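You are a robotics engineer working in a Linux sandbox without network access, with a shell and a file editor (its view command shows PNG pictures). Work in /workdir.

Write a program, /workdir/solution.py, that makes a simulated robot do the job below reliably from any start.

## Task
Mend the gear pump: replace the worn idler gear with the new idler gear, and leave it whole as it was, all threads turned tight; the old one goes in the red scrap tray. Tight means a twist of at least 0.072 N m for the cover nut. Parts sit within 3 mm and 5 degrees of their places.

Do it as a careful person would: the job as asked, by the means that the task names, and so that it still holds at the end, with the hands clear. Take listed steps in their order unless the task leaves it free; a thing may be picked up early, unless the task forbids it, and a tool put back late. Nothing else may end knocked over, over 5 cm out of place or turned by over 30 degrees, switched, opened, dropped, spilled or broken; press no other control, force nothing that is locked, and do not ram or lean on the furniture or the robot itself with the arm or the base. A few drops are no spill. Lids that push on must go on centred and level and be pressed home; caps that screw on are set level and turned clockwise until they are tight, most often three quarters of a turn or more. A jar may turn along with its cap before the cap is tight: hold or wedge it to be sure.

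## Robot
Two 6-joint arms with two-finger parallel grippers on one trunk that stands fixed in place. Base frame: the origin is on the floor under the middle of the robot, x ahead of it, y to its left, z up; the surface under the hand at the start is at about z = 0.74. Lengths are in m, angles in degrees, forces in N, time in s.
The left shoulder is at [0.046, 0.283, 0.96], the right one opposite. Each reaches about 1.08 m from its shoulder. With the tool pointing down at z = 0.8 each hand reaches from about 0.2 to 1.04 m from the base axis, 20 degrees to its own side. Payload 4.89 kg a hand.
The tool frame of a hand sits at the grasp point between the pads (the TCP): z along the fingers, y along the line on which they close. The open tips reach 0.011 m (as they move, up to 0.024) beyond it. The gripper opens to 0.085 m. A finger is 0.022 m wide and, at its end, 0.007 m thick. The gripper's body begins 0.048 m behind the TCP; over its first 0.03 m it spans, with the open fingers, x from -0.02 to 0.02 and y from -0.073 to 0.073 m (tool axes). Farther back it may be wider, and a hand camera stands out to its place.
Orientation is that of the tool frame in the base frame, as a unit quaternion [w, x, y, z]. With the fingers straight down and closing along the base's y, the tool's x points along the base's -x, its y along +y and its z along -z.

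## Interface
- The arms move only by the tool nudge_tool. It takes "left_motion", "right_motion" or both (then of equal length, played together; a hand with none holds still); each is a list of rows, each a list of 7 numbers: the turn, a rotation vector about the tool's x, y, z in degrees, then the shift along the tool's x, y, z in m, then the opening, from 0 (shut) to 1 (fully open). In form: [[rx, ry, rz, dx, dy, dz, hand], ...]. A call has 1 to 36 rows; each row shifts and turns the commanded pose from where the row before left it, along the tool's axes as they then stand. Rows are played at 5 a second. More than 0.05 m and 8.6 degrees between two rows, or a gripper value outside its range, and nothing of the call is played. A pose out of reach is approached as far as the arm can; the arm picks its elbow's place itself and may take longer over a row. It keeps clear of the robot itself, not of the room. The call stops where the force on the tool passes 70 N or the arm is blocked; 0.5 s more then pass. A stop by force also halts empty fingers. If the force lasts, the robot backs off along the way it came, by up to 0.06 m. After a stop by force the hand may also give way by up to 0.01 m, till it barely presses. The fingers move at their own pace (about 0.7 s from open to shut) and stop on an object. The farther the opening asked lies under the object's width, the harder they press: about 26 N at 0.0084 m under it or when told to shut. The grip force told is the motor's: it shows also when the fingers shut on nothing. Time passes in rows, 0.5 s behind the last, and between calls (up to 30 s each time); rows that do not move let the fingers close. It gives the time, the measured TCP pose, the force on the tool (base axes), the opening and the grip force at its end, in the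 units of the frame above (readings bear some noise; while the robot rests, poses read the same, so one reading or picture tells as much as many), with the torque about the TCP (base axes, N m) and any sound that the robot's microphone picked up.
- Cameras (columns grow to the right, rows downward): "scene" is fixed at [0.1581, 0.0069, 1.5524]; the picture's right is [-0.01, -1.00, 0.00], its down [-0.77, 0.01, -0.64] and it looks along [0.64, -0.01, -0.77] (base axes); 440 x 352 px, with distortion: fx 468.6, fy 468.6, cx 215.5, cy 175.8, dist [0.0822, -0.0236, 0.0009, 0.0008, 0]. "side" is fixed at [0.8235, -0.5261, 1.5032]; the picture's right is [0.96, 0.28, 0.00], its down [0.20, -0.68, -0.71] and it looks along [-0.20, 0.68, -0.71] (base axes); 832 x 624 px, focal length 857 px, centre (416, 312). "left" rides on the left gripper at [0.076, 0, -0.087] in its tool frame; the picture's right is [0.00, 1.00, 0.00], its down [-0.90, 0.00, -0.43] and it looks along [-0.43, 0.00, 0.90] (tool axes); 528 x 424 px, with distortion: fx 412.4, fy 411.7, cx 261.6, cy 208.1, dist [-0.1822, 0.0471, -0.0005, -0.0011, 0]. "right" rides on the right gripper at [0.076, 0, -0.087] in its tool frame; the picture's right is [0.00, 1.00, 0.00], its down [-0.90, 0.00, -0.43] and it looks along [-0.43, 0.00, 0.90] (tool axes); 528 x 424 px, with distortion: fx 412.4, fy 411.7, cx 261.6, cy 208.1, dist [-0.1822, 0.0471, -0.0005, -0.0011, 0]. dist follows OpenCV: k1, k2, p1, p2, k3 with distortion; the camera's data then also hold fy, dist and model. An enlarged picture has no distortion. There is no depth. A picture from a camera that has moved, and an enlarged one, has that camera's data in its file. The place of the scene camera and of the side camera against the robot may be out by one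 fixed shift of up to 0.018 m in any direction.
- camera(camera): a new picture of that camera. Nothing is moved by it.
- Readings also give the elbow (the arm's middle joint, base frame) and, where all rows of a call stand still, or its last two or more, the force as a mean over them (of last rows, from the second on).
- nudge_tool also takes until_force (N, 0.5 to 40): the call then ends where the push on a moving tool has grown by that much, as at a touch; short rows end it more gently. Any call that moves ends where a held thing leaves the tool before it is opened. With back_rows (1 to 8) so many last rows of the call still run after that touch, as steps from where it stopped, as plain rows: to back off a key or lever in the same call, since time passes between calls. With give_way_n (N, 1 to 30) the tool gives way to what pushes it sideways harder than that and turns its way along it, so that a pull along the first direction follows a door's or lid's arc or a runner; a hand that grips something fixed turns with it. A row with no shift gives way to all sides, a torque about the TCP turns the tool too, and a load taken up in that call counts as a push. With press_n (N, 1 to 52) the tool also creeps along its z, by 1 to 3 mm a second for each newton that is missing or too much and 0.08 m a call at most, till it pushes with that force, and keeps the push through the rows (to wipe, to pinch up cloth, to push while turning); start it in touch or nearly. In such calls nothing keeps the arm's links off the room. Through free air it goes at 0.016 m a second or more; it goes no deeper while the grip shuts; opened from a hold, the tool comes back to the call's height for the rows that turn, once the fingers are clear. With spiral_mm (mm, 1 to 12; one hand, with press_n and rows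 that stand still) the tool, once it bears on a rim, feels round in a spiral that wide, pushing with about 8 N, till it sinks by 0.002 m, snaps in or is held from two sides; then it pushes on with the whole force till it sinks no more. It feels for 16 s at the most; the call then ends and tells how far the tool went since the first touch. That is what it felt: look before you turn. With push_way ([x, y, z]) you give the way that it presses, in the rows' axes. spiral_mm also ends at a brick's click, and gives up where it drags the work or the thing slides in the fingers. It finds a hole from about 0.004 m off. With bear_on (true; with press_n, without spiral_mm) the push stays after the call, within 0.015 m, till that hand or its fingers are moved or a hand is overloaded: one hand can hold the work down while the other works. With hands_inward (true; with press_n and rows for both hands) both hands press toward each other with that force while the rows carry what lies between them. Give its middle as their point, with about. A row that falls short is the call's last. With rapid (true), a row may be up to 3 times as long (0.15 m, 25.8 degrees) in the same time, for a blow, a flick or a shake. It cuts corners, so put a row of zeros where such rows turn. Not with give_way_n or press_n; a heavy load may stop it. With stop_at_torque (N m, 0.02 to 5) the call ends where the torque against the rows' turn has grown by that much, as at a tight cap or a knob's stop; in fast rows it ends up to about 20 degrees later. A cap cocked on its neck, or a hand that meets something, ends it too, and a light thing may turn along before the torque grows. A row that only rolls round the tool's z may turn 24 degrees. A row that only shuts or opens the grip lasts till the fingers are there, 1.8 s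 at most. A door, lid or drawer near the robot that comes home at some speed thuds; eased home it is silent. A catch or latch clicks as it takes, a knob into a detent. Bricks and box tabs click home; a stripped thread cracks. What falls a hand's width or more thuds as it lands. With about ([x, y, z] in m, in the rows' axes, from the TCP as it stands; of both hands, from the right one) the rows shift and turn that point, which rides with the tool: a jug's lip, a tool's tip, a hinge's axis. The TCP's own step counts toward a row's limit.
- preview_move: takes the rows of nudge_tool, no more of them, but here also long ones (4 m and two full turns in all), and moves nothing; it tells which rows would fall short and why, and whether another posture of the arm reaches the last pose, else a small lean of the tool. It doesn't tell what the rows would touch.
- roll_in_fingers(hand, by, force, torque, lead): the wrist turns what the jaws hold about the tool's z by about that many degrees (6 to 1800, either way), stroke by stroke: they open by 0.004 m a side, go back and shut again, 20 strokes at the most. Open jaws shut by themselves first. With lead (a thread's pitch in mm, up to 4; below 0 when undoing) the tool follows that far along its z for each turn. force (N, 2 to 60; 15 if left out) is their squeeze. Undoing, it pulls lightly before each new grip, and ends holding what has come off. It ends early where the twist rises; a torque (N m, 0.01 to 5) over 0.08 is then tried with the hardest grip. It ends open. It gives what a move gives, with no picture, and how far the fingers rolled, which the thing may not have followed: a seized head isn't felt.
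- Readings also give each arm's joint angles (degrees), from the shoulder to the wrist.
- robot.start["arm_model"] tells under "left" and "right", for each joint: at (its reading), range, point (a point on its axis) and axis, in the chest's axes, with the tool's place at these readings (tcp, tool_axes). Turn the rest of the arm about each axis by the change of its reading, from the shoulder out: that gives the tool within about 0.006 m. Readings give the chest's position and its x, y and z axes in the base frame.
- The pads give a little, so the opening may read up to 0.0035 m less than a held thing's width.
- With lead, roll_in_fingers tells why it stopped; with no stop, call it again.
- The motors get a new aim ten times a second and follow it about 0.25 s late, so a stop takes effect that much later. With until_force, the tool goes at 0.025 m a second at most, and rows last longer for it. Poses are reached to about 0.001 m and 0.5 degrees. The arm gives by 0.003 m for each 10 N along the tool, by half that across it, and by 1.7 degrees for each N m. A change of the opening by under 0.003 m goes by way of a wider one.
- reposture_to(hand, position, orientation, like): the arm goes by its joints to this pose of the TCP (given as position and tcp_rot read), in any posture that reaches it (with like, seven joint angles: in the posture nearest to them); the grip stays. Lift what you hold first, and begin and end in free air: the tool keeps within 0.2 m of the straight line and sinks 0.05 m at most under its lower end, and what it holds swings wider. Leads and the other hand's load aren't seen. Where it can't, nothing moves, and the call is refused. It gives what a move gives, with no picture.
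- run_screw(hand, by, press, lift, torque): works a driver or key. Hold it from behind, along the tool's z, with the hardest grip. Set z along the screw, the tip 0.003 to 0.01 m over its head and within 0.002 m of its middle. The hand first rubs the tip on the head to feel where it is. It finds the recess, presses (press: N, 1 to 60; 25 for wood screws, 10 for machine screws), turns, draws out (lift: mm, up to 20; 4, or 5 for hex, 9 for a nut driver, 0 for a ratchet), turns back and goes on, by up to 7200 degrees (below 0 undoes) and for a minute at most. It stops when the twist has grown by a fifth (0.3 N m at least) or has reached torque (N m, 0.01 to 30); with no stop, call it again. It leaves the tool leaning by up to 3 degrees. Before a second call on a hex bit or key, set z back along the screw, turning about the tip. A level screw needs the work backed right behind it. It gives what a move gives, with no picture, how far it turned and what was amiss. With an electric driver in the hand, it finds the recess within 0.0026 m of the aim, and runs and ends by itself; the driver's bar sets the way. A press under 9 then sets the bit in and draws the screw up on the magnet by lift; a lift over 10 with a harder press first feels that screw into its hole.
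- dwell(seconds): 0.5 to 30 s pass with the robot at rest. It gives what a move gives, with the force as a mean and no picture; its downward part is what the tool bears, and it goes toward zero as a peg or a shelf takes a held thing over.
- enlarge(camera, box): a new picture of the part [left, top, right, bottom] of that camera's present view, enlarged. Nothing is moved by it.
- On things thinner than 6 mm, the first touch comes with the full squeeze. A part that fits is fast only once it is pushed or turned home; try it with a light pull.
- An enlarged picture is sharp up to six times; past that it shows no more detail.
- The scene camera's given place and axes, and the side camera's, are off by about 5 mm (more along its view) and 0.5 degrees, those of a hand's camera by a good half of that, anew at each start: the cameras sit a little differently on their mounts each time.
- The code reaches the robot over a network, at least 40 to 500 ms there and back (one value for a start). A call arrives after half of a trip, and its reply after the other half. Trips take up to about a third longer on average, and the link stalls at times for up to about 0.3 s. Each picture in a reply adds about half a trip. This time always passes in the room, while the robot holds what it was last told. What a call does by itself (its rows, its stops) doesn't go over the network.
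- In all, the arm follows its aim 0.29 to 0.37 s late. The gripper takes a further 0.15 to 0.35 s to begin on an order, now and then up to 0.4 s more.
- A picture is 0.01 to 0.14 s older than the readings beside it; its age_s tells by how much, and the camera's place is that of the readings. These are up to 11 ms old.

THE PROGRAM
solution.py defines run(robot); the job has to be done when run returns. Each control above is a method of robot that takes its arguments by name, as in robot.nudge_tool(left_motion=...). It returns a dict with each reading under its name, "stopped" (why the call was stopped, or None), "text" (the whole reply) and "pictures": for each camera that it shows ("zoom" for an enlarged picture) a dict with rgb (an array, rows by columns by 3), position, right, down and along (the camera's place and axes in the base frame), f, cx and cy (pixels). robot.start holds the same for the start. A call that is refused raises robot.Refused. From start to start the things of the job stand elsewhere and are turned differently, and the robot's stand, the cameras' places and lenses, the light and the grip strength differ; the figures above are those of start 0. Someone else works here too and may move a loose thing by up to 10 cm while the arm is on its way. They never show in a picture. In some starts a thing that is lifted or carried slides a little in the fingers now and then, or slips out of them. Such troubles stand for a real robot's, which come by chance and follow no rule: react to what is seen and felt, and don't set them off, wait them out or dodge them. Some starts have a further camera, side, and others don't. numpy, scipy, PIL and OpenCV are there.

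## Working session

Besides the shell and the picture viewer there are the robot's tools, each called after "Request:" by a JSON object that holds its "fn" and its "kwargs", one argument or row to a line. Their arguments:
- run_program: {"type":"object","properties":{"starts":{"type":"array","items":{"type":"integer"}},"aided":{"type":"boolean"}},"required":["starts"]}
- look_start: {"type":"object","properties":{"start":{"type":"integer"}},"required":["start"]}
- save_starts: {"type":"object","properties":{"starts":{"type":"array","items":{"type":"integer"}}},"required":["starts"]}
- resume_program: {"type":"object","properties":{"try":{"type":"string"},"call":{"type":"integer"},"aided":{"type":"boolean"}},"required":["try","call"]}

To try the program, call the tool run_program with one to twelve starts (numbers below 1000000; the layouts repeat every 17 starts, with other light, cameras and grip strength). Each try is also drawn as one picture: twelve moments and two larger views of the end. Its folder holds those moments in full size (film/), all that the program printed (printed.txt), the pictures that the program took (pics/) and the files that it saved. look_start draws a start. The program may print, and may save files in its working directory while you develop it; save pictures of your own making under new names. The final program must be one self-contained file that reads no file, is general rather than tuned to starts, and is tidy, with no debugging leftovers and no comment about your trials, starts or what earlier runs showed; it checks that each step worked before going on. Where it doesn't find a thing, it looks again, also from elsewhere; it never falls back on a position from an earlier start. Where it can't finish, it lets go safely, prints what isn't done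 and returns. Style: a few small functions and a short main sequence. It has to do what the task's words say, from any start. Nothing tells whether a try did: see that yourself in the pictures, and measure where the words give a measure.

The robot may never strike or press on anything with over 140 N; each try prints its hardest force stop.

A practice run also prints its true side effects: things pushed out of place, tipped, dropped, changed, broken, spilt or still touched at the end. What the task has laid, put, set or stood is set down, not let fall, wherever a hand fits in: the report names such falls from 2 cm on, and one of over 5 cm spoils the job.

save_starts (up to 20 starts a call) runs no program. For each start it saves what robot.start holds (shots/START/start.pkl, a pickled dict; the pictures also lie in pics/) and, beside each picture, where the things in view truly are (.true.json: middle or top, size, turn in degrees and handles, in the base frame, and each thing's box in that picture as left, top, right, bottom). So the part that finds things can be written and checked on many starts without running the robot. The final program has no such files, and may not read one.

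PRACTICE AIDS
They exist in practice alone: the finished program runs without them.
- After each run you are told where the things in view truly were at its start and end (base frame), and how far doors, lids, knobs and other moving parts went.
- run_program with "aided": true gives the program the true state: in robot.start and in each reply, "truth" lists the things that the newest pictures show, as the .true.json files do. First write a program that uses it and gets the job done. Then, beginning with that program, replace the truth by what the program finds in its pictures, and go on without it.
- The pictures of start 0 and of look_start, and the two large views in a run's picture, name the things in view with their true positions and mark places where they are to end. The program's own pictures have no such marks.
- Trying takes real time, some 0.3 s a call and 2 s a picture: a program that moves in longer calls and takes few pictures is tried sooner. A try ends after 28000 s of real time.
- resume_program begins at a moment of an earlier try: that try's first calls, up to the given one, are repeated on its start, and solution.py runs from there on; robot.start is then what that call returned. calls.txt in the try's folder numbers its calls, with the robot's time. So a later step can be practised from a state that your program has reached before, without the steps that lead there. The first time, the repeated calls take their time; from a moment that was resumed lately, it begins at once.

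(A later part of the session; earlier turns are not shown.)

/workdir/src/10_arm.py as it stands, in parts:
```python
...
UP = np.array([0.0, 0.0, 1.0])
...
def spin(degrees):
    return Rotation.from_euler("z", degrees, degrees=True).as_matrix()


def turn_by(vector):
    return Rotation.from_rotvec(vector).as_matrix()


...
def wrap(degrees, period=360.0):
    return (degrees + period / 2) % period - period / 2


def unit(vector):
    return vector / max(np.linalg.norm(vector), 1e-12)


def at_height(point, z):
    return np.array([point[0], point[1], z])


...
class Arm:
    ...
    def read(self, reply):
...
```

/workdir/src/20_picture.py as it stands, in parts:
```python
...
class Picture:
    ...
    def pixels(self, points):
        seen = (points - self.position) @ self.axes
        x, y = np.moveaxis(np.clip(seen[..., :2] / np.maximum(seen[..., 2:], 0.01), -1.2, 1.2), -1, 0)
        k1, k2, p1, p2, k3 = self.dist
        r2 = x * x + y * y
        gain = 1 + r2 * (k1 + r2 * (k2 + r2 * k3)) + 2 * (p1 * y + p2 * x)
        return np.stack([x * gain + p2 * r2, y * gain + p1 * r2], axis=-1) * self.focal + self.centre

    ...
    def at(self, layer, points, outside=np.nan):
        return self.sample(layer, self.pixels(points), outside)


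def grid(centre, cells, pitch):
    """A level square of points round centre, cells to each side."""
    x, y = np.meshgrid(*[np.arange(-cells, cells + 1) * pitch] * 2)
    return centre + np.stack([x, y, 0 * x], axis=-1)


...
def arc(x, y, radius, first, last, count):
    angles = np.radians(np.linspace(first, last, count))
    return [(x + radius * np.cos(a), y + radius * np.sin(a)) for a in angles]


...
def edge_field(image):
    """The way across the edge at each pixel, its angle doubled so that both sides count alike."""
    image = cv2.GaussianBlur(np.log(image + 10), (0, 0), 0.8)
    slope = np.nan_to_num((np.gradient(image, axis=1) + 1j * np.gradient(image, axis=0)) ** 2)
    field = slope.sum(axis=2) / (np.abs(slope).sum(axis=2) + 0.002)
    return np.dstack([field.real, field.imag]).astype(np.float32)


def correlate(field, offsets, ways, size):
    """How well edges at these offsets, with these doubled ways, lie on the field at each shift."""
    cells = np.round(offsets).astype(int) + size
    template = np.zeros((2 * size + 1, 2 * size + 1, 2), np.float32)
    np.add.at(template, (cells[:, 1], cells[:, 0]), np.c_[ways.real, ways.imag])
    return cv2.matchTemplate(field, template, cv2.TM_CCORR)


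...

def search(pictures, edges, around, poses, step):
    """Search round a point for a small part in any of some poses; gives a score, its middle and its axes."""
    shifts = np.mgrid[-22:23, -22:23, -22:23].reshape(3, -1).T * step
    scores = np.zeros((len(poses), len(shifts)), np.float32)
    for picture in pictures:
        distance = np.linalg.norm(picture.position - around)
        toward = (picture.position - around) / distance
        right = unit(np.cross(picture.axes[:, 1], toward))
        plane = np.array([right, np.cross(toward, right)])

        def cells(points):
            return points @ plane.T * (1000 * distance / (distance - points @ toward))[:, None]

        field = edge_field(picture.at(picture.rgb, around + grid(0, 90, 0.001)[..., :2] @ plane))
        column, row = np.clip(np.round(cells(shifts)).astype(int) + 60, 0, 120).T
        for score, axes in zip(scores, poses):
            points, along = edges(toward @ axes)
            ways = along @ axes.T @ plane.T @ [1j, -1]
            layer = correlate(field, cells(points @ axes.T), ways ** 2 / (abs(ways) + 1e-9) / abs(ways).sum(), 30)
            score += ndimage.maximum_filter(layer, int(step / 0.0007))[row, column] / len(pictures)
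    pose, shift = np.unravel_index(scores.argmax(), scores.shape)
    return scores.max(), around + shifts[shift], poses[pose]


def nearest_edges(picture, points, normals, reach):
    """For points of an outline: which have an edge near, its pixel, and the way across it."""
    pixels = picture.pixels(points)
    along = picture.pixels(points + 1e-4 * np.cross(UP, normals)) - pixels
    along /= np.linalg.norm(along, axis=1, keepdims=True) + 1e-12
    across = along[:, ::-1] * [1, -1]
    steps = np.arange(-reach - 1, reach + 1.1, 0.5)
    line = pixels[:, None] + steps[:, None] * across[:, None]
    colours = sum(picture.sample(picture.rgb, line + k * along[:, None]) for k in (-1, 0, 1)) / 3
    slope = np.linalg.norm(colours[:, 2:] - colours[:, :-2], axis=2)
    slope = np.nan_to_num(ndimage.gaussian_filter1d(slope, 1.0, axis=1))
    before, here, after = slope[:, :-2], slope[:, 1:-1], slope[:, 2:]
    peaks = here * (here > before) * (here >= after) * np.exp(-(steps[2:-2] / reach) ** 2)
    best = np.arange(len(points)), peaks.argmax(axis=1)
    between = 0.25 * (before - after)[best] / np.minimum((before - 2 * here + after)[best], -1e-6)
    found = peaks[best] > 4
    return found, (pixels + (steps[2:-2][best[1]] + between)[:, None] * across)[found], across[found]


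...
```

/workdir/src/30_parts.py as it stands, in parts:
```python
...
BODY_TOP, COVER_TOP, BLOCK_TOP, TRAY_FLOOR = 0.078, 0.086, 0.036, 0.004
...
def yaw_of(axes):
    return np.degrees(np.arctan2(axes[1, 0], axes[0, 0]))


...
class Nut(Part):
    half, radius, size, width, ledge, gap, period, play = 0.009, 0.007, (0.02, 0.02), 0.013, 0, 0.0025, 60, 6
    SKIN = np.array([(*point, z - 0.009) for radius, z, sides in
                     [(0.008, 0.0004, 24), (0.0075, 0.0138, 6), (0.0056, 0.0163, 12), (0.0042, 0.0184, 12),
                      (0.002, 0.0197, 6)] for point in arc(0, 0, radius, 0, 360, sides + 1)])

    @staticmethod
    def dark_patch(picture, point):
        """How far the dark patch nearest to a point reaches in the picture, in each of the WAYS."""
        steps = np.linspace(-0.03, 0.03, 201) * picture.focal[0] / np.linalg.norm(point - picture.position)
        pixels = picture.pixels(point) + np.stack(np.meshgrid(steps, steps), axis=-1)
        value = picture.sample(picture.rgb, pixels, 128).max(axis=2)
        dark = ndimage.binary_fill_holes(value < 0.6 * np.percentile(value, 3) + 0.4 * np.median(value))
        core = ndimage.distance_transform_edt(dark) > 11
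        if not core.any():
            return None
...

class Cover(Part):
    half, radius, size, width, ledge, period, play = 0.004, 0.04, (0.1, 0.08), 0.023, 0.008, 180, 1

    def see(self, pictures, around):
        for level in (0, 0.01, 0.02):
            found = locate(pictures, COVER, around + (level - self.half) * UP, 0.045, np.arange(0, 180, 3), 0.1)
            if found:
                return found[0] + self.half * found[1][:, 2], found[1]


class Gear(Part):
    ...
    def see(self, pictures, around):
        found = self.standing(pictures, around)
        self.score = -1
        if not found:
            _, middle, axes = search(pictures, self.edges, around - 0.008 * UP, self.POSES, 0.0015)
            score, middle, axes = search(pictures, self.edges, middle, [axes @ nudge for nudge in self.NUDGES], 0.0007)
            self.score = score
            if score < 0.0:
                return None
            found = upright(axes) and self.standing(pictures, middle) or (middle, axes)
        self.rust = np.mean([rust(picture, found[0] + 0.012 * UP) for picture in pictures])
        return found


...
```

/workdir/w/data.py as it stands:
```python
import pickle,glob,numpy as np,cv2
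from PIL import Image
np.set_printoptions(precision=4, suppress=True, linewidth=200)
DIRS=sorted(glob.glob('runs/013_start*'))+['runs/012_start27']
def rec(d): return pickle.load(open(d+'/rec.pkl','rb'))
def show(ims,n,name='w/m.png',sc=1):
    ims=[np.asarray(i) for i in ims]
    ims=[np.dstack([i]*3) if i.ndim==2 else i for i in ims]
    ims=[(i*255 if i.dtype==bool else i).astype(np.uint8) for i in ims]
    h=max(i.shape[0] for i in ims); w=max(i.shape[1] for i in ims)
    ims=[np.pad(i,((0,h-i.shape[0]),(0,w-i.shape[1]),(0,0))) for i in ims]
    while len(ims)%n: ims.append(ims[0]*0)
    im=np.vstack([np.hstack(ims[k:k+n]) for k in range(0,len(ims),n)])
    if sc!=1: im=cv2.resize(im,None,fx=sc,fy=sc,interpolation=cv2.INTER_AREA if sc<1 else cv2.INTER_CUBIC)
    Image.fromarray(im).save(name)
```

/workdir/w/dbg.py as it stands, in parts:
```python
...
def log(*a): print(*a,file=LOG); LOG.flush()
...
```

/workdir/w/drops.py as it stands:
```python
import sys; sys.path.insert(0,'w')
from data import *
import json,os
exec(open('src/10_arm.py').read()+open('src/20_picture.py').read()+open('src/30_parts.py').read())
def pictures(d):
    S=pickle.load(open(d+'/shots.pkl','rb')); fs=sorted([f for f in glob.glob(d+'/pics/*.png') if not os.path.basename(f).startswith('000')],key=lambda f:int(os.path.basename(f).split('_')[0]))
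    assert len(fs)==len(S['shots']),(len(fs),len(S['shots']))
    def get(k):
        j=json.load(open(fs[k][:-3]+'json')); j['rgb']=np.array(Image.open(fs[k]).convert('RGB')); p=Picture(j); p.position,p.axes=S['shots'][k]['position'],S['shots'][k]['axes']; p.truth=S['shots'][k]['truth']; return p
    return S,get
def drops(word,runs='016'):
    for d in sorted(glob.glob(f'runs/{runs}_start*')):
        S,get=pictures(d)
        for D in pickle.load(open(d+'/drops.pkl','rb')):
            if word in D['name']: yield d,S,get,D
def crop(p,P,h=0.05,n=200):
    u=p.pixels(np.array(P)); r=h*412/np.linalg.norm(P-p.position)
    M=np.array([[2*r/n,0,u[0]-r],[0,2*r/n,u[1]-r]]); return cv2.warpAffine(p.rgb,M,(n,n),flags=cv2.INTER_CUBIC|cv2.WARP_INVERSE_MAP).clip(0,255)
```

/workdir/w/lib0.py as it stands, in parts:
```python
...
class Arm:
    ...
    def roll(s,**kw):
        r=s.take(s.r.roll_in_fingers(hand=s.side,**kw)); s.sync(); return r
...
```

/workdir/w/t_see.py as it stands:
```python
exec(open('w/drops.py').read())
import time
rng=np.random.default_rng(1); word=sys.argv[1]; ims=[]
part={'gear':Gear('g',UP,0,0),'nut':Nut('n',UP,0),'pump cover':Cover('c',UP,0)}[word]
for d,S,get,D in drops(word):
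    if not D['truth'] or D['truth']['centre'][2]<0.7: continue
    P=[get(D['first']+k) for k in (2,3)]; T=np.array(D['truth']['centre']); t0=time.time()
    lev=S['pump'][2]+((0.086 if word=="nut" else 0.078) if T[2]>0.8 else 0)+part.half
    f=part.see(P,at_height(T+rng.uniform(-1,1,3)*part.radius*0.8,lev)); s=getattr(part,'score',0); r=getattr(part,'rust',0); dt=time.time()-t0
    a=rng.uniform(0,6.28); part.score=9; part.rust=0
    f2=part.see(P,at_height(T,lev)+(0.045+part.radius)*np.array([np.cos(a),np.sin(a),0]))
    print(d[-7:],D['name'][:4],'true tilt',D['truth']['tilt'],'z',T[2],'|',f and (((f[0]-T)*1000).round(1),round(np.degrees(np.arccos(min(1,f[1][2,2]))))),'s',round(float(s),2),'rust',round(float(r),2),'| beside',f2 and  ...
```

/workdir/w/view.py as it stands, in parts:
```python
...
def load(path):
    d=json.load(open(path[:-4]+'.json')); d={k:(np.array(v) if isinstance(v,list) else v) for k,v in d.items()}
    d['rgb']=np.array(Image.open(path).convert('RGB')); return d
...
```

View /workdir/w/m.png

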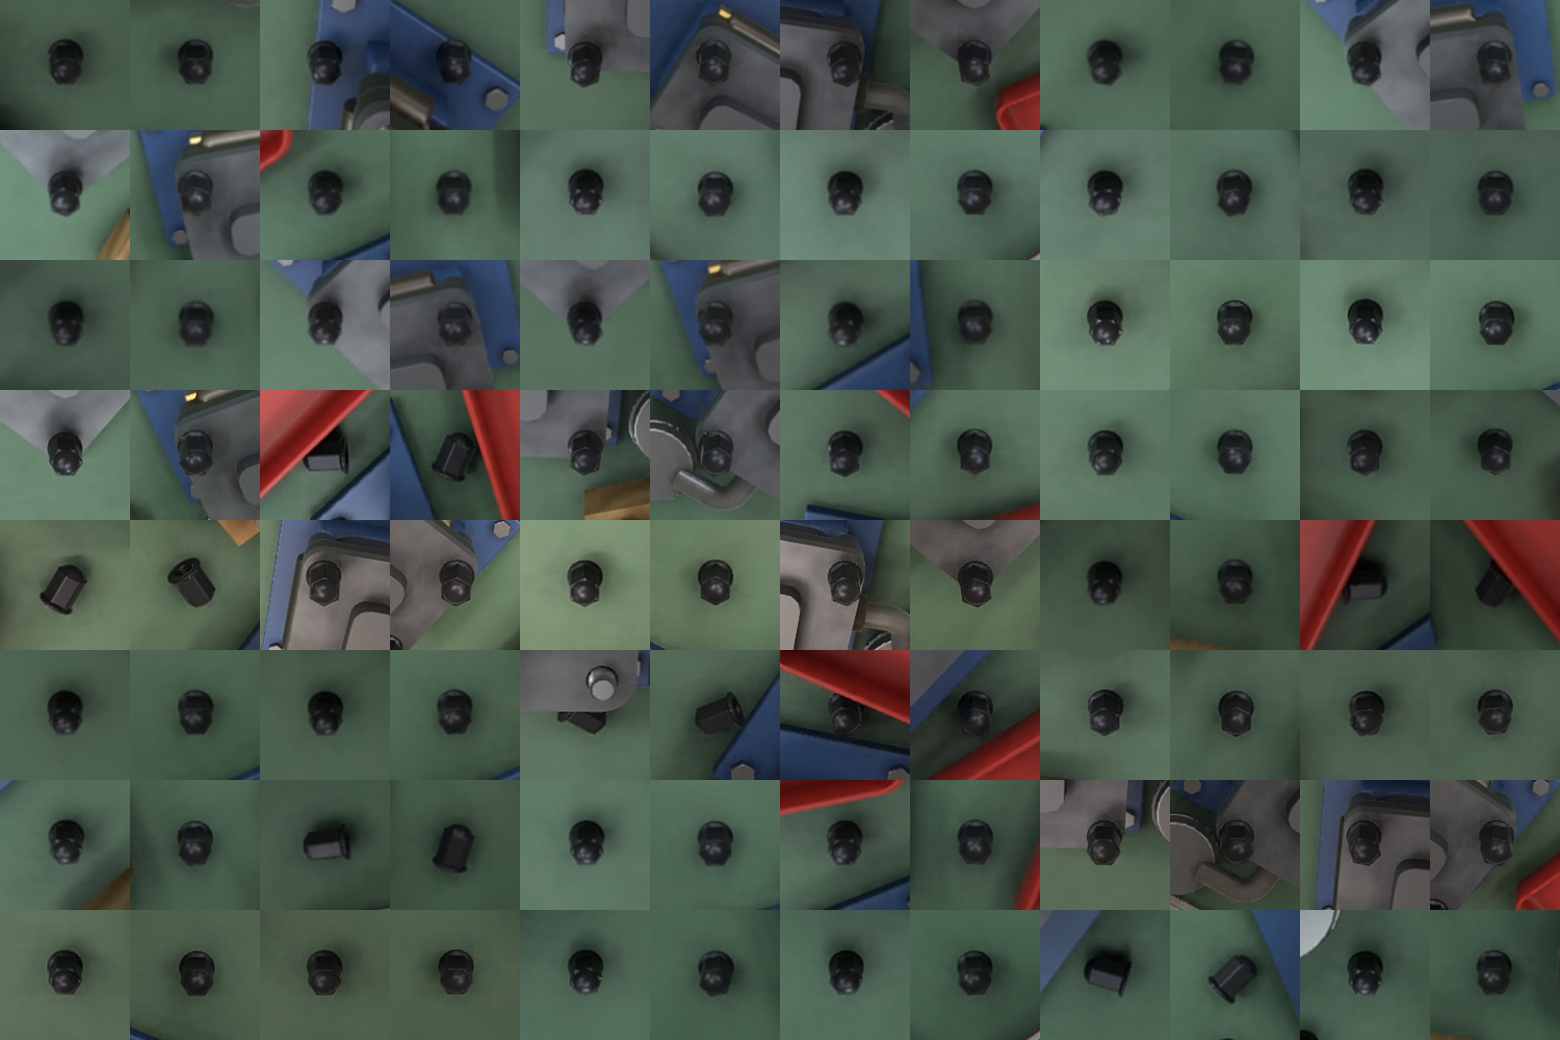

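```bash
cd /workdir && python3 - <<'E'
s=open('src/20_picture.py').read()
old=s[s.index('def search('):s.index('def nearest_edges(')]
new='''def search(pictures, edges, around, poses, pitch):
    """Search 30 cells round a point for a small part in any of some poses; gives a score, middle and axes."""
    shifts = np.mgrid[-30:31, -30:31, -30:31].reshape(3, -1).T * pitch
    size, views = int(0.031 / pitch), []

    def cells(points, plane, toward, distance):
        return points @ plane.T * (distance / (distance - points @ toward) / pitch)[:, None]

    for picture in pictures:
        toward = unit(picture.position - around)
        right = unit(np.cross(picture.axes[:, 1], toward))
        view = np.array([right, np.cross(toward, right)]), toward, np.linalg.norm(picture.position - around)
        field = edge_field(picture.at(picture.rgb, around + grid(0, 55 + size, pitch)[..., :2] @ view[0]))
        column, row = np.clip(np.round(cells(shifts, *view)).astype(int) + 55, 0, 110).T
        views.append((view, field, row * 111 + column))
    results = []
    for axes in poses:
        scores = 0
        for view, field, index in views:
            points, along = edges(view[1] @ axes)
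            ways = along @ axes.T @ view[0].T @ [1j, -1]
            ways = ways ** 2 / (abs(ways) + 1e-9) / abs(ways).sum()
            scores = scores + correlate(field, cells(points @ axes.T, *view), ways, size).ravel()[index]
        results.append((scores.max() / len(views), around + shifts[scores.argmax()], axes))
    return max(results, key=lambda result: result[0])


'''
s=s.replace(old,new); open('src/20_picture.py','w').write(s)
s=open('src/30_parts.py').read()
old=s[s.index('    @staticmethod\n    def dark_patch'):s.index('class Cover(')]
new='''    POSES = [spin(phase) for phase in range(0, 60, 10)]
    POSES += [spin(heading) @ turn_by([0, 1.69, 0]) @ spin(phase) for heading in range(0, 360, 12) for phase in (0, 30)]

    def edges(self, toward):
        """The nut's outline as seen from a direction: points on it, and the way along it."""
        plane = np.linalg.svd(toward[None])[2][1:]
        corners = self.SKIN[cv2.convexHull((self.SKIN @ plane.T).astype(np.float32), returnPoints=False)[:, 0]]
        steps = (np.roll(corners, -1, axis=0) - corners) / 8
        return np.vstack([corners + (k + 0.5) * steps for k in range(8)]), np.vstack([steps] * 8)

    def see(self, pictures, around):
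        _, middle, axes = search(pictures, self.edges, around, self.POSES, 0.001)
        score, middle, axes = search(pictures, self.edges, middle, self.POSES, 0.0004)
        self.score = score
        self.rust = np.mean([np.median(picture.at(picture.light, grid(middle, 4, 0.001), 1)) for picture in pictures])
        return middle, axes


'''
s=s.replace(old,new).replace('self.POSES, 0.0015)','self.POSES, 0.001)').replace('in self.NUDGES], 0.0007)','in self.NUDGES], 0.001)')
open('src/30_parts.py','w').write(s)
E
cat > w/t_n3.py <<'E'
exec(open('w/drops.py').read())
import time
rng=np.random.default_rng(1); part=Nut('n',UP,0)
for k,(d,pump,yaw,P,T,t) in enumerate(pickle.load(open('w/nutdrops.pkl','rb'))):
    lev=pump[2]+(0.086 if T[2]>0.8 else 0)+part.half; t0=time.time()
    f=part.see(P,at_height(T+rng.uniform(-1,1,3)*0.012,lev)); s,r=part.score,part.rust; dt=time.time()-t0
    a=rng.uniform(0,6.28); f2=part.see(P,at_height(T,lev)+0.055*np.array([np.cos(a),np.sin(a),0]))
    print(k,t['tilt'],T[2],((f[0]+0.001*f[1][:,2]-T)*1000).round(1),round(np.degrees(np.arccos(min(1,f[1][2,2])))),'yaw',round(wrap(yaw_of(f[1])-t['yaw'],60)),'s %.2f l %.2f'%(s,r),'| beside',round(np.linalg.norm(f2[0]-T)*1000),'%.2f %.2f'%(part.score,part.rust),round(dt,1),flush=True)
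E
python3 w/t_n3.py
```

```text
0 0 0.75 [-0.1  0.2 -2.3] 0 yaw 5 s 0.82 l 0.41 | beside 56 0.24 1.13 0.8
1 0 0.758 [ 0.7 -0.2 -1.5] 0 yaw 11 s 0.70 l 0.38 | beside 34 0.47 1.06 0.8
2 0 0.842 [ 0.4 -0.7 -1.1] 0 yaw -10 s 0.72 l 0.42 | beside 55 0.30 0.70 0.9
3 0 0.842 [ 0.3 -0.5 -1.3] 0 yaw 17 s 0.69 l 0.40 | beside 43 0.31 0.82 0.8
4 0 0.75 [ 0.2 -0.3 -0.8] 0 yaw 22 s 0.82 l 0.44 | beside 91 0.28 1.28 0.8
5 0 0.842 [ 0.  -0.5 -0.2] 0 yaw 16 s 0.82 l 0.38 | beside 80 0.79 0.31 0.8
6 0 0.842 [ 0.1 -0.8 -0.8] 0 yaw -26 s 0.80 l 0.42 | beside 39 0.42 1.11 0.8
7 0 0.75 [ 0.5  0.1 -0.8] 0 yaw 8 s 0.82 l 0.45 | beside 50 0.41 0.82 0.8
8 0 0.75 [ 0.4 -0.2 -1.1] 0 yaw -11 s 0.79 l 0.39 | beside 50 0.29 0.82 0.8
9 0 0.75 [-0.  -0.7  0.3] 0 yaw -18 s 0.82 l 0.38 | beside 82 0.48 0.92 0.7
10 0 0.75 [ 0.6 -0.5 -0.3] 0 yaw -17 s 0.82 l 0.38 | beside 61 0.83 0.31 0.7
11 0 0.75 [ 0.2 -0.2 -0.5] 0 yaw 9 s 0.79 l 0.42 | beside 81 0.43 0.73 0.7
12 0 0.75 [-0.   0.3  0.9] 0 yaw 27 s 0.81 l 0.45 | beside 91 0.44 0.90 0.7
13 0 0.842 [-0.  -0.3  1.1] 0 yaw 2 s 0.75 l 0.41 | beside 81 0.73 0.29 0.8
14 0 0.842 [ 0.3 -0.3 -0.1] 0 yaw -28 s 0.73 l 0.40 | beside 80 0.78 0.42 0.8
15 0 0.75 [ 0.6 -0.8  0.3] 0 yaw 12 s 0.77 l 0.46 | beside 88 0.23 0.90 0.8
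16 0 0.75 [ 0.5 -0.6 -1. ] 0 yaw -7 s 0.79 l 0.38 | beside 26 0.44 0.75 0.8
17 0 0.75 [-0.1  0.1 -0.8] 0 yaw -2 s 0.74 l 0.38 | beside 79 0.42 0.44 0.8
18 0 0.842 [ 0.1 -0.1 -1. ] 0 yaw -27 s 0.68 l 0.37 | beside 87 0.30 0.71 0.9
19 97 0.747 [-0.7 -1.1 -0.1] 97 yaw 13 s 0.60 l 0.46 | beside 38 0.49 1.03 0.9
20 0 0.842 [-0.2 -0.1 -1.4] 0 yaw -20 s 0.74 l 0.43 | beside 52 0.39 0.50 0.9
21 0 0.75 [ 0.4 -0.9 -1.8] 0 yaw -30 s 0.77 l 0.38 | beside 43 0.38 0.61 0.8
22 0 0.75 [ 0.4 -0.4 -1.8] 0 yaw 6 s 0.79 l 0.41 | beside 65 0.42 0.92 0.8
23 0 0.75 [ 0.1 -0.5 -2.2] 0 yaw 23 s 0.79 l 0.42 | beside 55 0.36 0.70 0.8
24 97 0.747 [ 0.2  0.1 -0.8] 97 yaw 0 s 0.80 l 0.51 | beside 74 0.47 0.35 0.7
25 0 0.842 [-0.7 -0.3 -1.3] 0 yaw 8 s 0.78 l 0.38 | beside 34 0.29 0.99 0.8
26 0 0.75 [-0.2  0.  -1.1] 0 yaw -27 s 0.78 l 0.39 | beside 60 0.46 0.96 0.8
27 0 0.842 [-0.1  0.  -0.9] 0 yaw -14 s 0.74 l 0.38 | beside 65 0.35 0.86 0.8
28 0 0.75 [ 0.2 -0.7 -1.2] 0 yaw 13 s 0.75 l 0.37 | beside 65 0.43 0.69 0.7
29 97 0.747 [-2.8  4.3 -1.6] 97 yaw -12 s 0.60 l 0.26 | beside 46 0.35 1.03 0.7
30 0 0.75 [-0.3 -0.2  0.8] 0 yaw -23 s 0.82 l 0.38 | beside 31 0.45 0.62 0.7
31 0 0.75 [-0.  -0.6  0.2] 0 yaw -26 s 0.79 l 0.37 | beside 66 0.38 0.55 0.8
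32 97 0.747 [-8.2 19.3 17.6] 0 yaw -8 s 0.40 l 0.95 | beside 81 0.42 0.51 0.8
33 0 0.75 [-0.1 -0.4 -2.4] 0 yaw 29 s 0.50 l 0.32 | beside 62 0.53 1.36 0.8
34 0 0.75 [-0.7  0.  -1.2] 0 yaw 23 s 0.76 l 0.41 | beside 84 0.49 0.40 0.8
35 0 0.75 [ 0.3 -0.3 -1. ] 0 yaw -5 s 0.77 l 0.44 | beside 88 0.33 2.04 0.8
36 0 0.75 [ 0.3 -0.2 -1.2] 0 yaw -16 s 0.74 l 0.40 | beside 52 0.28 0.69 0.7
37 97 0.747 [-0.3  0.2 -0.9] 97 yaw 16 s 0.74 l 0.62 | beside 10 0.37 0.80 0.8
38 0 0.75 [ 0.1  0.1 -0.2] 0 yaw -13 s 0.78 l 0.41 | beside 64 0.16 1.15 0.8
39 0 0.75 [ 0.1 -0.6 -1.6] 0 yaw 5 s 0.74 l 0.42 | beside 82 0.49 1.16 0.8
40 0 0.842 [-1.  -0.4 -1. ] 0 yaw 14 s 0.65 l 0.43 | beside 62 0.74 0.38 0.8
41 0 0.842 [-0.7 -0.2 -1.2] 0 yaw -17 s 0.67 l 0.42 | beside 80 0.81 0.33 0.8
42 0 0.75 [-0.8 -0.3  0.4] 0 yaw -11 s 0.74 l 0.40 | beside 29 0.41 0.69 0.8
43 0 0.75 [-0.4 -0.3 -0.6] 0 yaw 6 s 0.77 l 0.43 | beside 84 0.41 0.83 0.8
44 0 0.75 [ 0.2  0.  -0.6] 0 yaw -13 s 0.77 l 0.36 | beside 95 0.31 1.00 1.0
45 0 0.75 [ 0.2  0.  -0.2] 0 yaw -7 s 0.75 l 0.34 | beside 81 0.34 1.09 1.0
46 97 0.747 [-0.5  0.3 -0.3] 97 yaw 11 s 0.64 l 0.55 | beside 47 0.72 0.30 1.0
47 0 0.75 [ 0.4 -0.7 -0.8] 0 yaw -5 s 0.70 l 0.39 | beside 57 0.51 1.43 1.1
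```

```bash
cd /workdir && cat > w/t_n4.py <<'E'
exec(open('w/drops.py').read())
ns={}; exec(open('w/src_v2/10_arm.py').read()+open('w/src_v2/20_picture.py').read()+open('w/src_v2/30_parts.py').read(),ns)
part=Nut('n',UP,0); ims=[]
for k,(d,pump,yaw,P,T,t) in enumerate(pickle.load(open('w/nutdrops.pkl','rb'))):
    if t['tilt'] or k>24: continue
    f=part.see(P,T-0.001*UP); o=ns['fit_nut'](P,T-0.001*UP,True)
    print(k,round(yaw_of(f[1])%60),round(yaw_of(o[1])%60),t['yaw']%60,end=' | ')
    for p in P:
        im=(crop(p,T,0.016,190)**0.7*255**0.3*1.3).clip(0,255).astype(np.uint8).copy(); u=p.pixels(T); r=0.016*412/np.linalg.norm(T-p.position)
        pts,_=part.edges(unit(p.position-T)@f[1])
        for q in (p.pixels(f[0]+pts@f[1].T)-u+r)/(2*r)*190: cv2.circle(im,(int(q[0]),int(q[1])),0,(0,255,255),-1)
        ims.append(im)
show(ims[:32],8)
E
python3 w/t_n4.py
```

```text
0 20 54 25.0 | 1 20 38 9.0 | 2 30 3 40.0 | 3 0 41 3.0 | 4 50 57 28.0 | 5 40 36 4.0 | 6 30 32 56.0 | 7 30 5 32.0 | 8 0 42 11.0 | 9 40 29 58.0 | 10 30 37 17.0 | 11 30 56 31.0 | 12 0 53 23.0 | 13 20 50 18.0 | 14 40 45 8.0 | 15 40 51 28.0 | 16 0 38 7.0 | 17 50 33 2.0 | 18 40 37 7.0 | 20 20 6 40.0 | 21 20 29 0.0 | 22 20 44 14.0 | 23 30 25 57.0 | 
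```

View /workdir/w/m.png

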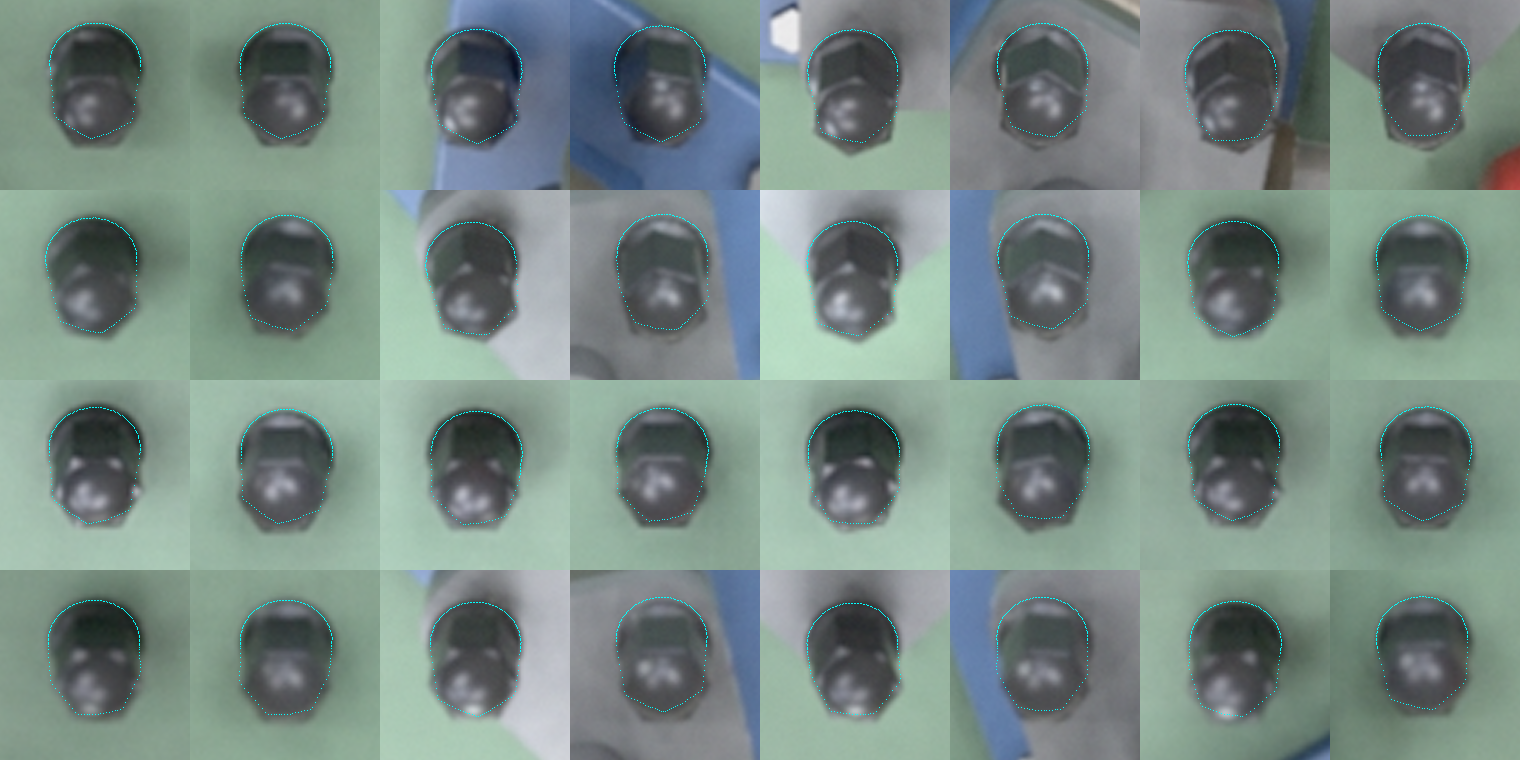

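```bash
cd /workdir && cat > w/t_n5.py <<'E'
exec(open('w/drops.py').read())
part=Nut('n',UP,0); L=[x for x in pickle.load(open('w/nutdrops.pkl','rb')) if not x[5]['tilt']][::2]
def skin(fr,hr,hz): return np.array([(*point, z - 0.009) for radius, z, sides in [(fr, 0.0008, 24), (hr, hz, 6), (0.0056, 0.0163, 12), (0.0042, 0.0184, 12),(0.002, 0.0197, 6)] for point in arc(0, 0, radius, 0, 360, sides + 1)])
for fr,hr,hz in [(.008,.0075,.0138),(.008,.0075,.015),(.008,.0075,.016),(.008,.0075,.017),(.0084,.0075,.016),(.0084,.0078,.015),(.0084,.0078,.016),(.0084,.0078,.017),(.0088,.0078,.016),(.0084,.0081,.015)]:
    part.SKIN=skin(fr,hr,hz); R=[]
    for d,pump,yaw,P,T,t in L:
        s,m,a=search(P,part.edges,T-0.001*UP,[spin(p) for p in range(0,60,6)],0.0004); R.append((s,*((m+0.001*UP-T)*1000),wrap(yaw_of(a)-t['yaw']-30,60)))
    R=np.array(R); print(fr,hr,hz,'score %.3f'%R[:,0].mean(),'dz %.2f'%R[:,3].mean(),'xy rms %.2f'%np.sqrt((R[:,1:3]**2).mean()),'yaw err',np.percentile(abs(R[:,4]),[50,90,100]))
E
python3 w/t_n5.py
```

```text
0.008 0.0075 0.0138 score 0.758 dz -1.05 xy rms 0.41 yaw err [19. 26. 29.]
0.008 0.0075 0.015 score 0.787 dz -1.39 xy rms 0.39 yaw err [ 8. 23. 26.]
0.008 0.0075 0.016 score 0.817 dz -1.70 xy rms 0.41 yaw err [ 5. 17. 26.]
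0.008 0.0075 0.017 score 0.845 dz -1.33 xy rms 0.38 yaw err [ 1.  5. 14.]
0.0084 0.0075 0.016 score 0.856 dz -0.48 xy rms 0.40 yaw err [1. 4. 5.]
0.0084 0.0078 0.015 score 0.835 dz -0.63 xy rms 0.39 yaw err [ 2. 13. 26.]
0.0084 0.0078 0.016 score 0.860 dz -0.44 xy rms 0.38 yaw err [1. 4. 5.]
0.0084 0.0078 0.017 score 0.880 dz -1.07 xy rms 0.34 yaw err [1. 4. 4.]
0.0088 0.0078 0.016 score 0.865 dz -0.17 xy rms 0.32 yaw err [1. 4. 5.]
0.0084 0.0081 0.015 score 0.831 dz -0.65 xy rms 0.38 yaw err [ 5. 13. 26.]
```

```bash
cd /workdir && sed -i 's/^for fr,hr,hz in .*/for fr,hr,hz in [(.0085,.0075,.017),(.0085,.0078,.017),(.0088,.0078,.017),(.0088,.0075,.017),(.0085,.0075,.018),(.0088,.0075,.018),(.009,.0078,.017)]:/' w/t_n5.py && python3 w/t_n5.py && python3 - <<'E'
s=open('src/30_parts.py').read()
old=s[s.index('    SKIN = np.array'):s.index('    POSES = [spin(phase) for phase in range(0, 60, 10)]')]
new='''    SKIN = np.array([(*point, z - 0.01) for radius, z, sides in
                     [(0.0087, 0.0008, 24), (0.0077, 0.017, 6), (0.0042, 0.0186, 12), (0.002, 0.0199, 6)]
                     for point in arc(0, 0, radius, 0, 360, sides + 1)])
'''
s=s.replace(old,new).replace('play = 0.009, 0.007, (0.02','play = 0.01, 0.007, (0.02').replace('range(0, 60, 10)]','range(0, 60, 6)]')
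open('src/30_parts.py','w').write(s)
E
sed -i "s/f\[0\]+0.001\*f\[1\]\[:,2\]-T/f[0]-T/; s/-t\['yaw'\],60/-t['yaw']-30,60/" w/t_n3.py; python3 w/t_n3.py
```

```text
0.0085 0.0075 0.017 score 0.882 dz -0.67 xy rms 0.35 yaw err [1. 4. 5.]
0.0085 0.0078 0.017 score 0.881 dz -0.93 xy rms 0.34 yaw err [1. 2. 4.]
0.0088 0.0078 0.017 score 0.871 dz -0.67 xy rms 0.31 yaw err [1. 4. 5.]
0.0088 0.0075 0.017 score 0.881 dz -0.44 xy rms 0.31 yaw err [1. 4. 5.]
0.0085 0.0075 0.018 score 0.890 dz -1.20 xy rms 0.33 yaw err [1. 3. 5.]
0.0088 0.0075 0.018 score 0.879 dz -0.97 xy rms 0.33 yaw err [1. 2. 4.]
0.009 0.0078 0.017 score 0.849 dz -0.44 xy rms 0.31 yaw err [1. 3. 4.]
0 0 0.75 [-0.1  0.2 -1.5] 0 yaw -1 s 0.90 l 0.42 | beside 53 0.23 0.78 1.0
1 0 0.758 [ 0.3 -0.2 -0.7] 0 yaw 3 s 0.83 l 0.40 | beside 34 0.48 1.10 1.0
2 0 0.842 [ 0.6 -0.5 -0.7] 0 yaw 2 s 0.81 l 0.43 | beside 56 0.29 0.76 1.0
3 0 0.842 [ 0.3 -0.5 -1.1] 0 yaw 3 s 0.78 l 0.42 | beside 38 0.32 0.79 1.0
4 0 0.75 [-0.2 -0.3 -0.8] 0 yaw 2 s 0.89 l 0.45 | beside 68 0.26 0.89 1.0
5 0 0.842 [ 0.2 -0.3 -0. ] 0 yaw -4 s 0.85 l 0.40 | beside 80 0.84 0.32 1.0
6 0 0.842 [ 0.1 -0.6 -0.6] 0 yaw 4 s 0.83 l 0.44 | beside 39 0.41 1.11 1.0
7 0 0.75 [ 0.9 -0.1 -1. ] 0 yaw -2 s 0.90 l 0.46 | beside 51 0.40 0.81 1.1
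8 0 0.75 [ 0.4  0.2 -0.7] 0 yaw 1 s 0.90 l 0.40 | beside 49 0.30 0.81 1.1
9 0 0.75 [-0.  -0.3 -0.5] 0 yaw 2 s 0.92 l 0.38 | beside 84 0.48 0.88 1.1
10 0 0.75 [ 0.4  0.1 -0.5] 0 yaw 1 s 0.92 l 0.37 | beside 61 0.89 0.32 1.0
11 0 0.75 [ 0.2  0.2 -1.3] 0 yaw -1 s 0.90 l 0.42 | beside 82 0.40 0.73 1.1
12 0 0.75 [-0.   0.3  0.1] 0 yaw 1 s 0.88 l 0.45 | beside 96 0.43 0.90 1.2
13 0 0.842 [ 0.2  0.3 -0.3] 0 yaw 0 s 0.84 l 0.41 | beside 80 0.80 0.34 1.1
14 0 0.842 [-0.1  0.1 -0.1] 0 yaw -2 s 0.81 l 0.40 | beside 80 0.85 0.42 1.2
15 0 0.75 [ 0.2 -0.6 -0.1] 0 yaw 2 s 0.83 l 0.46 | beside 88 0.22 0.83 1.1
16 0 0.75 [ 0.5 -0.2 -0.6] 0 yaw -1 s 0.90 l 0.39 | beside 29 0.27 0.74 1.3
17 0 0.75 [-0.5  0.5 -0.6] 0 yaw -2 s 0.92 l 0.36 | beside 80 0.35 0.47 1.1
18 0 0.842 [ 0.1 -0.1 -0.8] 0 yaw -1 s 0.83 l 0.38 | beside 79 0.27 1.15 1.2
19 97 0.747 [-1.6 -0.9  0.4] 97 yaw -5 s 0.54 l 0.34 | beside 38 0.46 0.99 1.0
20 0 0.842 [-0.6  0.3  0.2] 0 yaw 2 s 0.75 l 0.46 | beside 50 0.38 0.51 1.1
21 0 0.75 [ 0.4 -0.9 -1. ] 0 yaw 0 s 0.89 l 0.40 | beside 96 0.30 0.61 1.0
22 0 0.75 [ 0.4 -0.4 -1. ] 0 yaw -2 s 0.93 l 0.42 | beside 63 0.41 0.90 0.9
23 0 0.75 [ 0.1 -0.5 -1.4] 0 yaw 3 s 0.87 l 0.45 | beside 55 0.34 0.70 0.9
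24 97 0.747 [ 0.5 -0.4  0.7] 97 yaw 12 s 0.79 l 0.51 | beside 70 0.45 0.60 1.0
25 0 0.842 [-0.3 -0.3 -0.5] 0 yaw 2 s 0.90 l 0.41 | beside 34 0.29 1.00 1.0
26 0 0.75 [-0.2 -0.4 -0.7] 0 yaw 1 s 0.91 l 0.41 | beside 58 0.43 0.83 1.0
27 0 0.842 [-0.1  0.2 -0.1] 0 yaw 2 s 0.86 l 0.40 | beside 69 0.34 1.20 1.0
28 0 0.75 [-0.2 -0.7 -0.8] 0 yaw 1 s 0.89 l 0.37 | beside 69 0.48 0.64 1.0
29 97 0.747 [-3.2  4.1 -0.8] 97 yaw 18 s 0.54 l 0.25 | beside 41 0.33 1.02 1.0
30 0 0.75 [ 0.1  0.2 -1.2] 0 yaw -3 s 0.92 l 0.37 | beside 28 0.31 0.60 1.0
31 0 0.75 [ 0.4 -0.2 -1.8] 0 yaw 0 s 0.92 l 0.36 | beside 66 0.31 0.55 1.0
32 97 0.747 [-0.8  1.3 -0.4] 97 yaw -14 s 0.52 l 0.44 | beside 83 0.36 0.51 1.0
33 0 0.75 [-0.3  0.4 -0.8] 0 yaw -5 s 0.55 l 0.35 | beside 62 0.54 1.49 0.9
34 0 0.75 [-0.5  0.  -0.2] 0 yaw 1 s 0.89 l 0.43 | beside 80 0.52 1.39 0.9
35 0 0.75 [ 0.1  0.1 -0.6] 0 yaw 1 s 0.90 l 0.45 | beside 89 0.34 2.07 1.0
36 0 0.75 [ 0.3  0.2 -1.2] 0 yaw 4 s 0.90 l 0.42 | beside 51 0.31 0.69 0.9
37 97 0.747 [-0.2  0.6 -1.2] 97 yaw -14 s 0.69 l 0.62 | beside 27 0.33 0.69 0.9
38 0 0.75 [ 0.1  0.5 -0.6] 0 yaw -1 s 0.91 l 0.41 | beside 67 0.17 1.09 0.9
39 0 0.75 [ 0.1 -0.2 -1.2] 0 yaw 1 s 0.90 l 0.43 | beside 82 0.45 1.13 0.9
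40 0 0.842 [-0.6 -0.6  0.4] 0 yaw 2 s 0.78 l 0.45 | beside 61 0.90 0.38 0.8
41 0 0.842 [-0.7 -0.2 -0. ] 0 yaw -1 s 0.83 l 0.45 | beside 80 0.79 0.36 0.8
42 0 0.75 [-0.4  0.5 -0.4] 0 yaw 1 s 0.93 l 0.39 | beside 45 0.29 0.66 0.8
43 0 0.75 [-0.4 -0.3 -0.6] 0 yaw 2 s 0.92 l 0.43 | beside 85 0.37 0.85 0.8
44 0 0.75 [ 0.   0.2 -0.6] 0 yaw 1 s 0.89 l 0.36 | beside 81 0.28 0.85 0.8
45 0 0.75 [ 0.2  0.  -1. ] 0 yaw -1 s 0.90 l 0.34 | beside 60 0.42 1.11 0.8
46 97 0.747 [ 0.   1.3 -2.4] 97 yaw -1 s 0.64 l 0.29 | beside 47 0.88 0.33 0.8
47 0 0.75 [ 0.4 -0.5 -1. ] 0 yaw 3 s 0.85 l 0.40 | beside 58 0.44 1.44 0.8
```

```bash
cd /workdir && (python3 w/t_see.py gear > w/o_gear.txt 2>&1 &) ; cat > w/t_ch.py <<'E'
exec(open('w/drops.py').read())
def changes(pump,yaw,pictures,first):
    points = grid(pump, 200, 0.002)
    on=(abs((points-pump)@spin(yaw))[...,:2]<[0.05,0.04]).all(axis=2)
    points[...,2] += 0.008 + COVER_TOP * on
    votes, views = 0, 0
    for pair in zip(pictures, first):
        now, then = (p.at(np.dstack([p.tint, np.log(p.light + 0.1)]), points) for p in pair)
        change = np.linalg.norm(now - then, axis=2)
        votes = votes + ndimage.binary_opening(change > 0.2, iterations=2)
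        views = views + np.isfinite(change)
    votes = ndimage.gaussian_filter(votes / np.maximum(views, 1), 3)
    peaks = (votes > 0.15) & (votes == ndimage.maximum_filter(votes, 15))
    return points[peaks],votes
ims=[]
for word in ('nut','pump cover','gear'):
  out=[]
  for d,S,get,D in drops(word):
    T=np.array(D['truth']['centre'])
    if T[2]>0.8: continue
    C,votes=changes(S['pump'],S['yaw'],[get(D['first']+k) for k in (0,1)],[get(1),get(2)])
    C=C[np.argsort(np.linalg.norm((C-D['lost'])[:,:2],axis=1))]; e=np.linalg.norm((C-T)[:,:2],axis=1)
    out.append(f"{len(C)}:{e.argmin()}:{e.min()*1000:.0f}")
    if word=='gear': ims.append(votes*255)
  print(word,*out)
show(ims,5,sc=0.75)
E
python3 w/t_ch.py; sleep 120; cut -c1-140 w/o_gear.txt
```

```text
nut 98:0:4 124:0:2 209:0:4 214:0:3 236:0:1 281:1:1 250:0:1 122:0:3 92:0:4 95:0:5 281:0:1 261:0:3 242:3:1 218:0:2 227:0:3 186:0:0 50:0:3 82:0:1 140:0:2 122:0:6 114:0:1 105:0:1 146:0:5 148:1:12 137:0:1 153:0:3 154:0:1 138:23:2 57:0:3 147:0:3 173:0:2 145:0:3 98:0:2 172:0:1 146:0:0 210:0:1
pump cover 306:92:1 266:0:43 700:11:1 414:0:0 276:61:1 660:1:1 379:2:1 590:5:1 212:1:20
gear 376:5:7 207:0:9 579:0:11 709:462:24 694:425:3 734:476:6 229:0:11 591:0:8 631:511:6 384:0:11 622:3:30 97:0:6 169:159:14
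_start0 worn true tilt 79 z 0.828 | (array([ 0.3, -0. , -0.5]), 103) s 0.46 rust 0.86 | beside 50 0.22 0.0 3.4
_start0 new  true tilt 88 z 0.766 | (array([ 0.6, -0.2, -1.5]), 88) s 0.48 rust 0.0 | beside 79 0.3 0.61 3.4
start12 worn true tilt 0 z 0.77 | (array([-0.4,  0.2, -0.3]), 0) s -1.0 rust 0.55 | beside 68 0.28 0.0 0.1
start12 new  true tilt 124 z 0.829 | (array([ 0.1, -0.7, -0.1]), 60) s 0.45 rust 0.0 | beside 59 0.32 0.0 3.9
start14 worn true tilt 90 z 0.761 | (array([ 0.5, -0.8, -1. ]), 91) s 0.55 rust 0.75 | beside 15 0.34 0.72 3.3
start14 new  true tilt 90 z 0.795 | (array([-0.8,  0.7,  1. ]), 90) s 0.5 rust 0.0 | beside 110 0.28 0.28 4.2
start17 worn true tilt 90 z 0.757 | (array([-0.7,  0.5, -2.4]), 90) s 0.57 rust 0.87 | beside 80 0.22 0.0 4.2
start17 new  true tilt 44 z 0.762 | (array([-0.8, -0.5,  0.6]), 45) s 0.49 rust 0.01 | beside 79 0.24 0.58 3.9
start25 worn true tilt 90 z 0.761 | (array([ 0.6, -0. , -2.3]), 90) s 0.51 rust 0.88 | beside 83 0.3 0.0 4.0
start25 new  true tilt 41 z 0.824 | (array([-0.3, -1.2,  1.7]), 41) s 0.43 rust 0.0 | beside 105 0.19 0.0 3.9
_start3 worn true tilt 0 z 0.77 | (array([-0.1, -0.3, -0.3]), 0) s -1.0 rust 0.56 | beside 79 0.24 0.0 0.1
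_start3 new  true tilt 90 z 0.759 | (array([ 0.8,  0.3, -0.8]), 86) s 0.52 rust 0.0 | beside 8 0.48 0.0 3.7
_start4 worn true tilt 132 z 0.765 | (array([-0.1, -0.8, -1.2]), 46) s 0.47 rust 0.64 | beside 89 0.31 0.0 3.7
_start4 new  true tilt 29 z 0.825 | (array([ 0.1, -0.3, -1.2]), 29) s 0.41 rust 0.0 | beside 77 0.2 0.07 3.7
_start5 worn true tilt 90 z 0.761 | (array([-0.8,  0.4, -1.2]), 90) s 0.43 rust 0.69 | beside 26 0.29 0.11 3.6
_start5 new  true tilt 25 z 0.825 | (array([ 0.5, -0.2, -1.2]), 22) s 0.38 rust 0.01 | beside 89 0.18 0.0 4.0
_start9 worn true tilt 90 z 0.757 | (array([ 0.7, -0.3, -1.6]), 90) s 0.43 rust 0.86 | beside 54 0.27 0.0 3.8
_start9 new  true tilt 90 z 0.759 | (array([-0.2, -0.6, -1.6]), 92) s 0.45 rust 0.0 | beside 10 0.3 0.0 4.2
```

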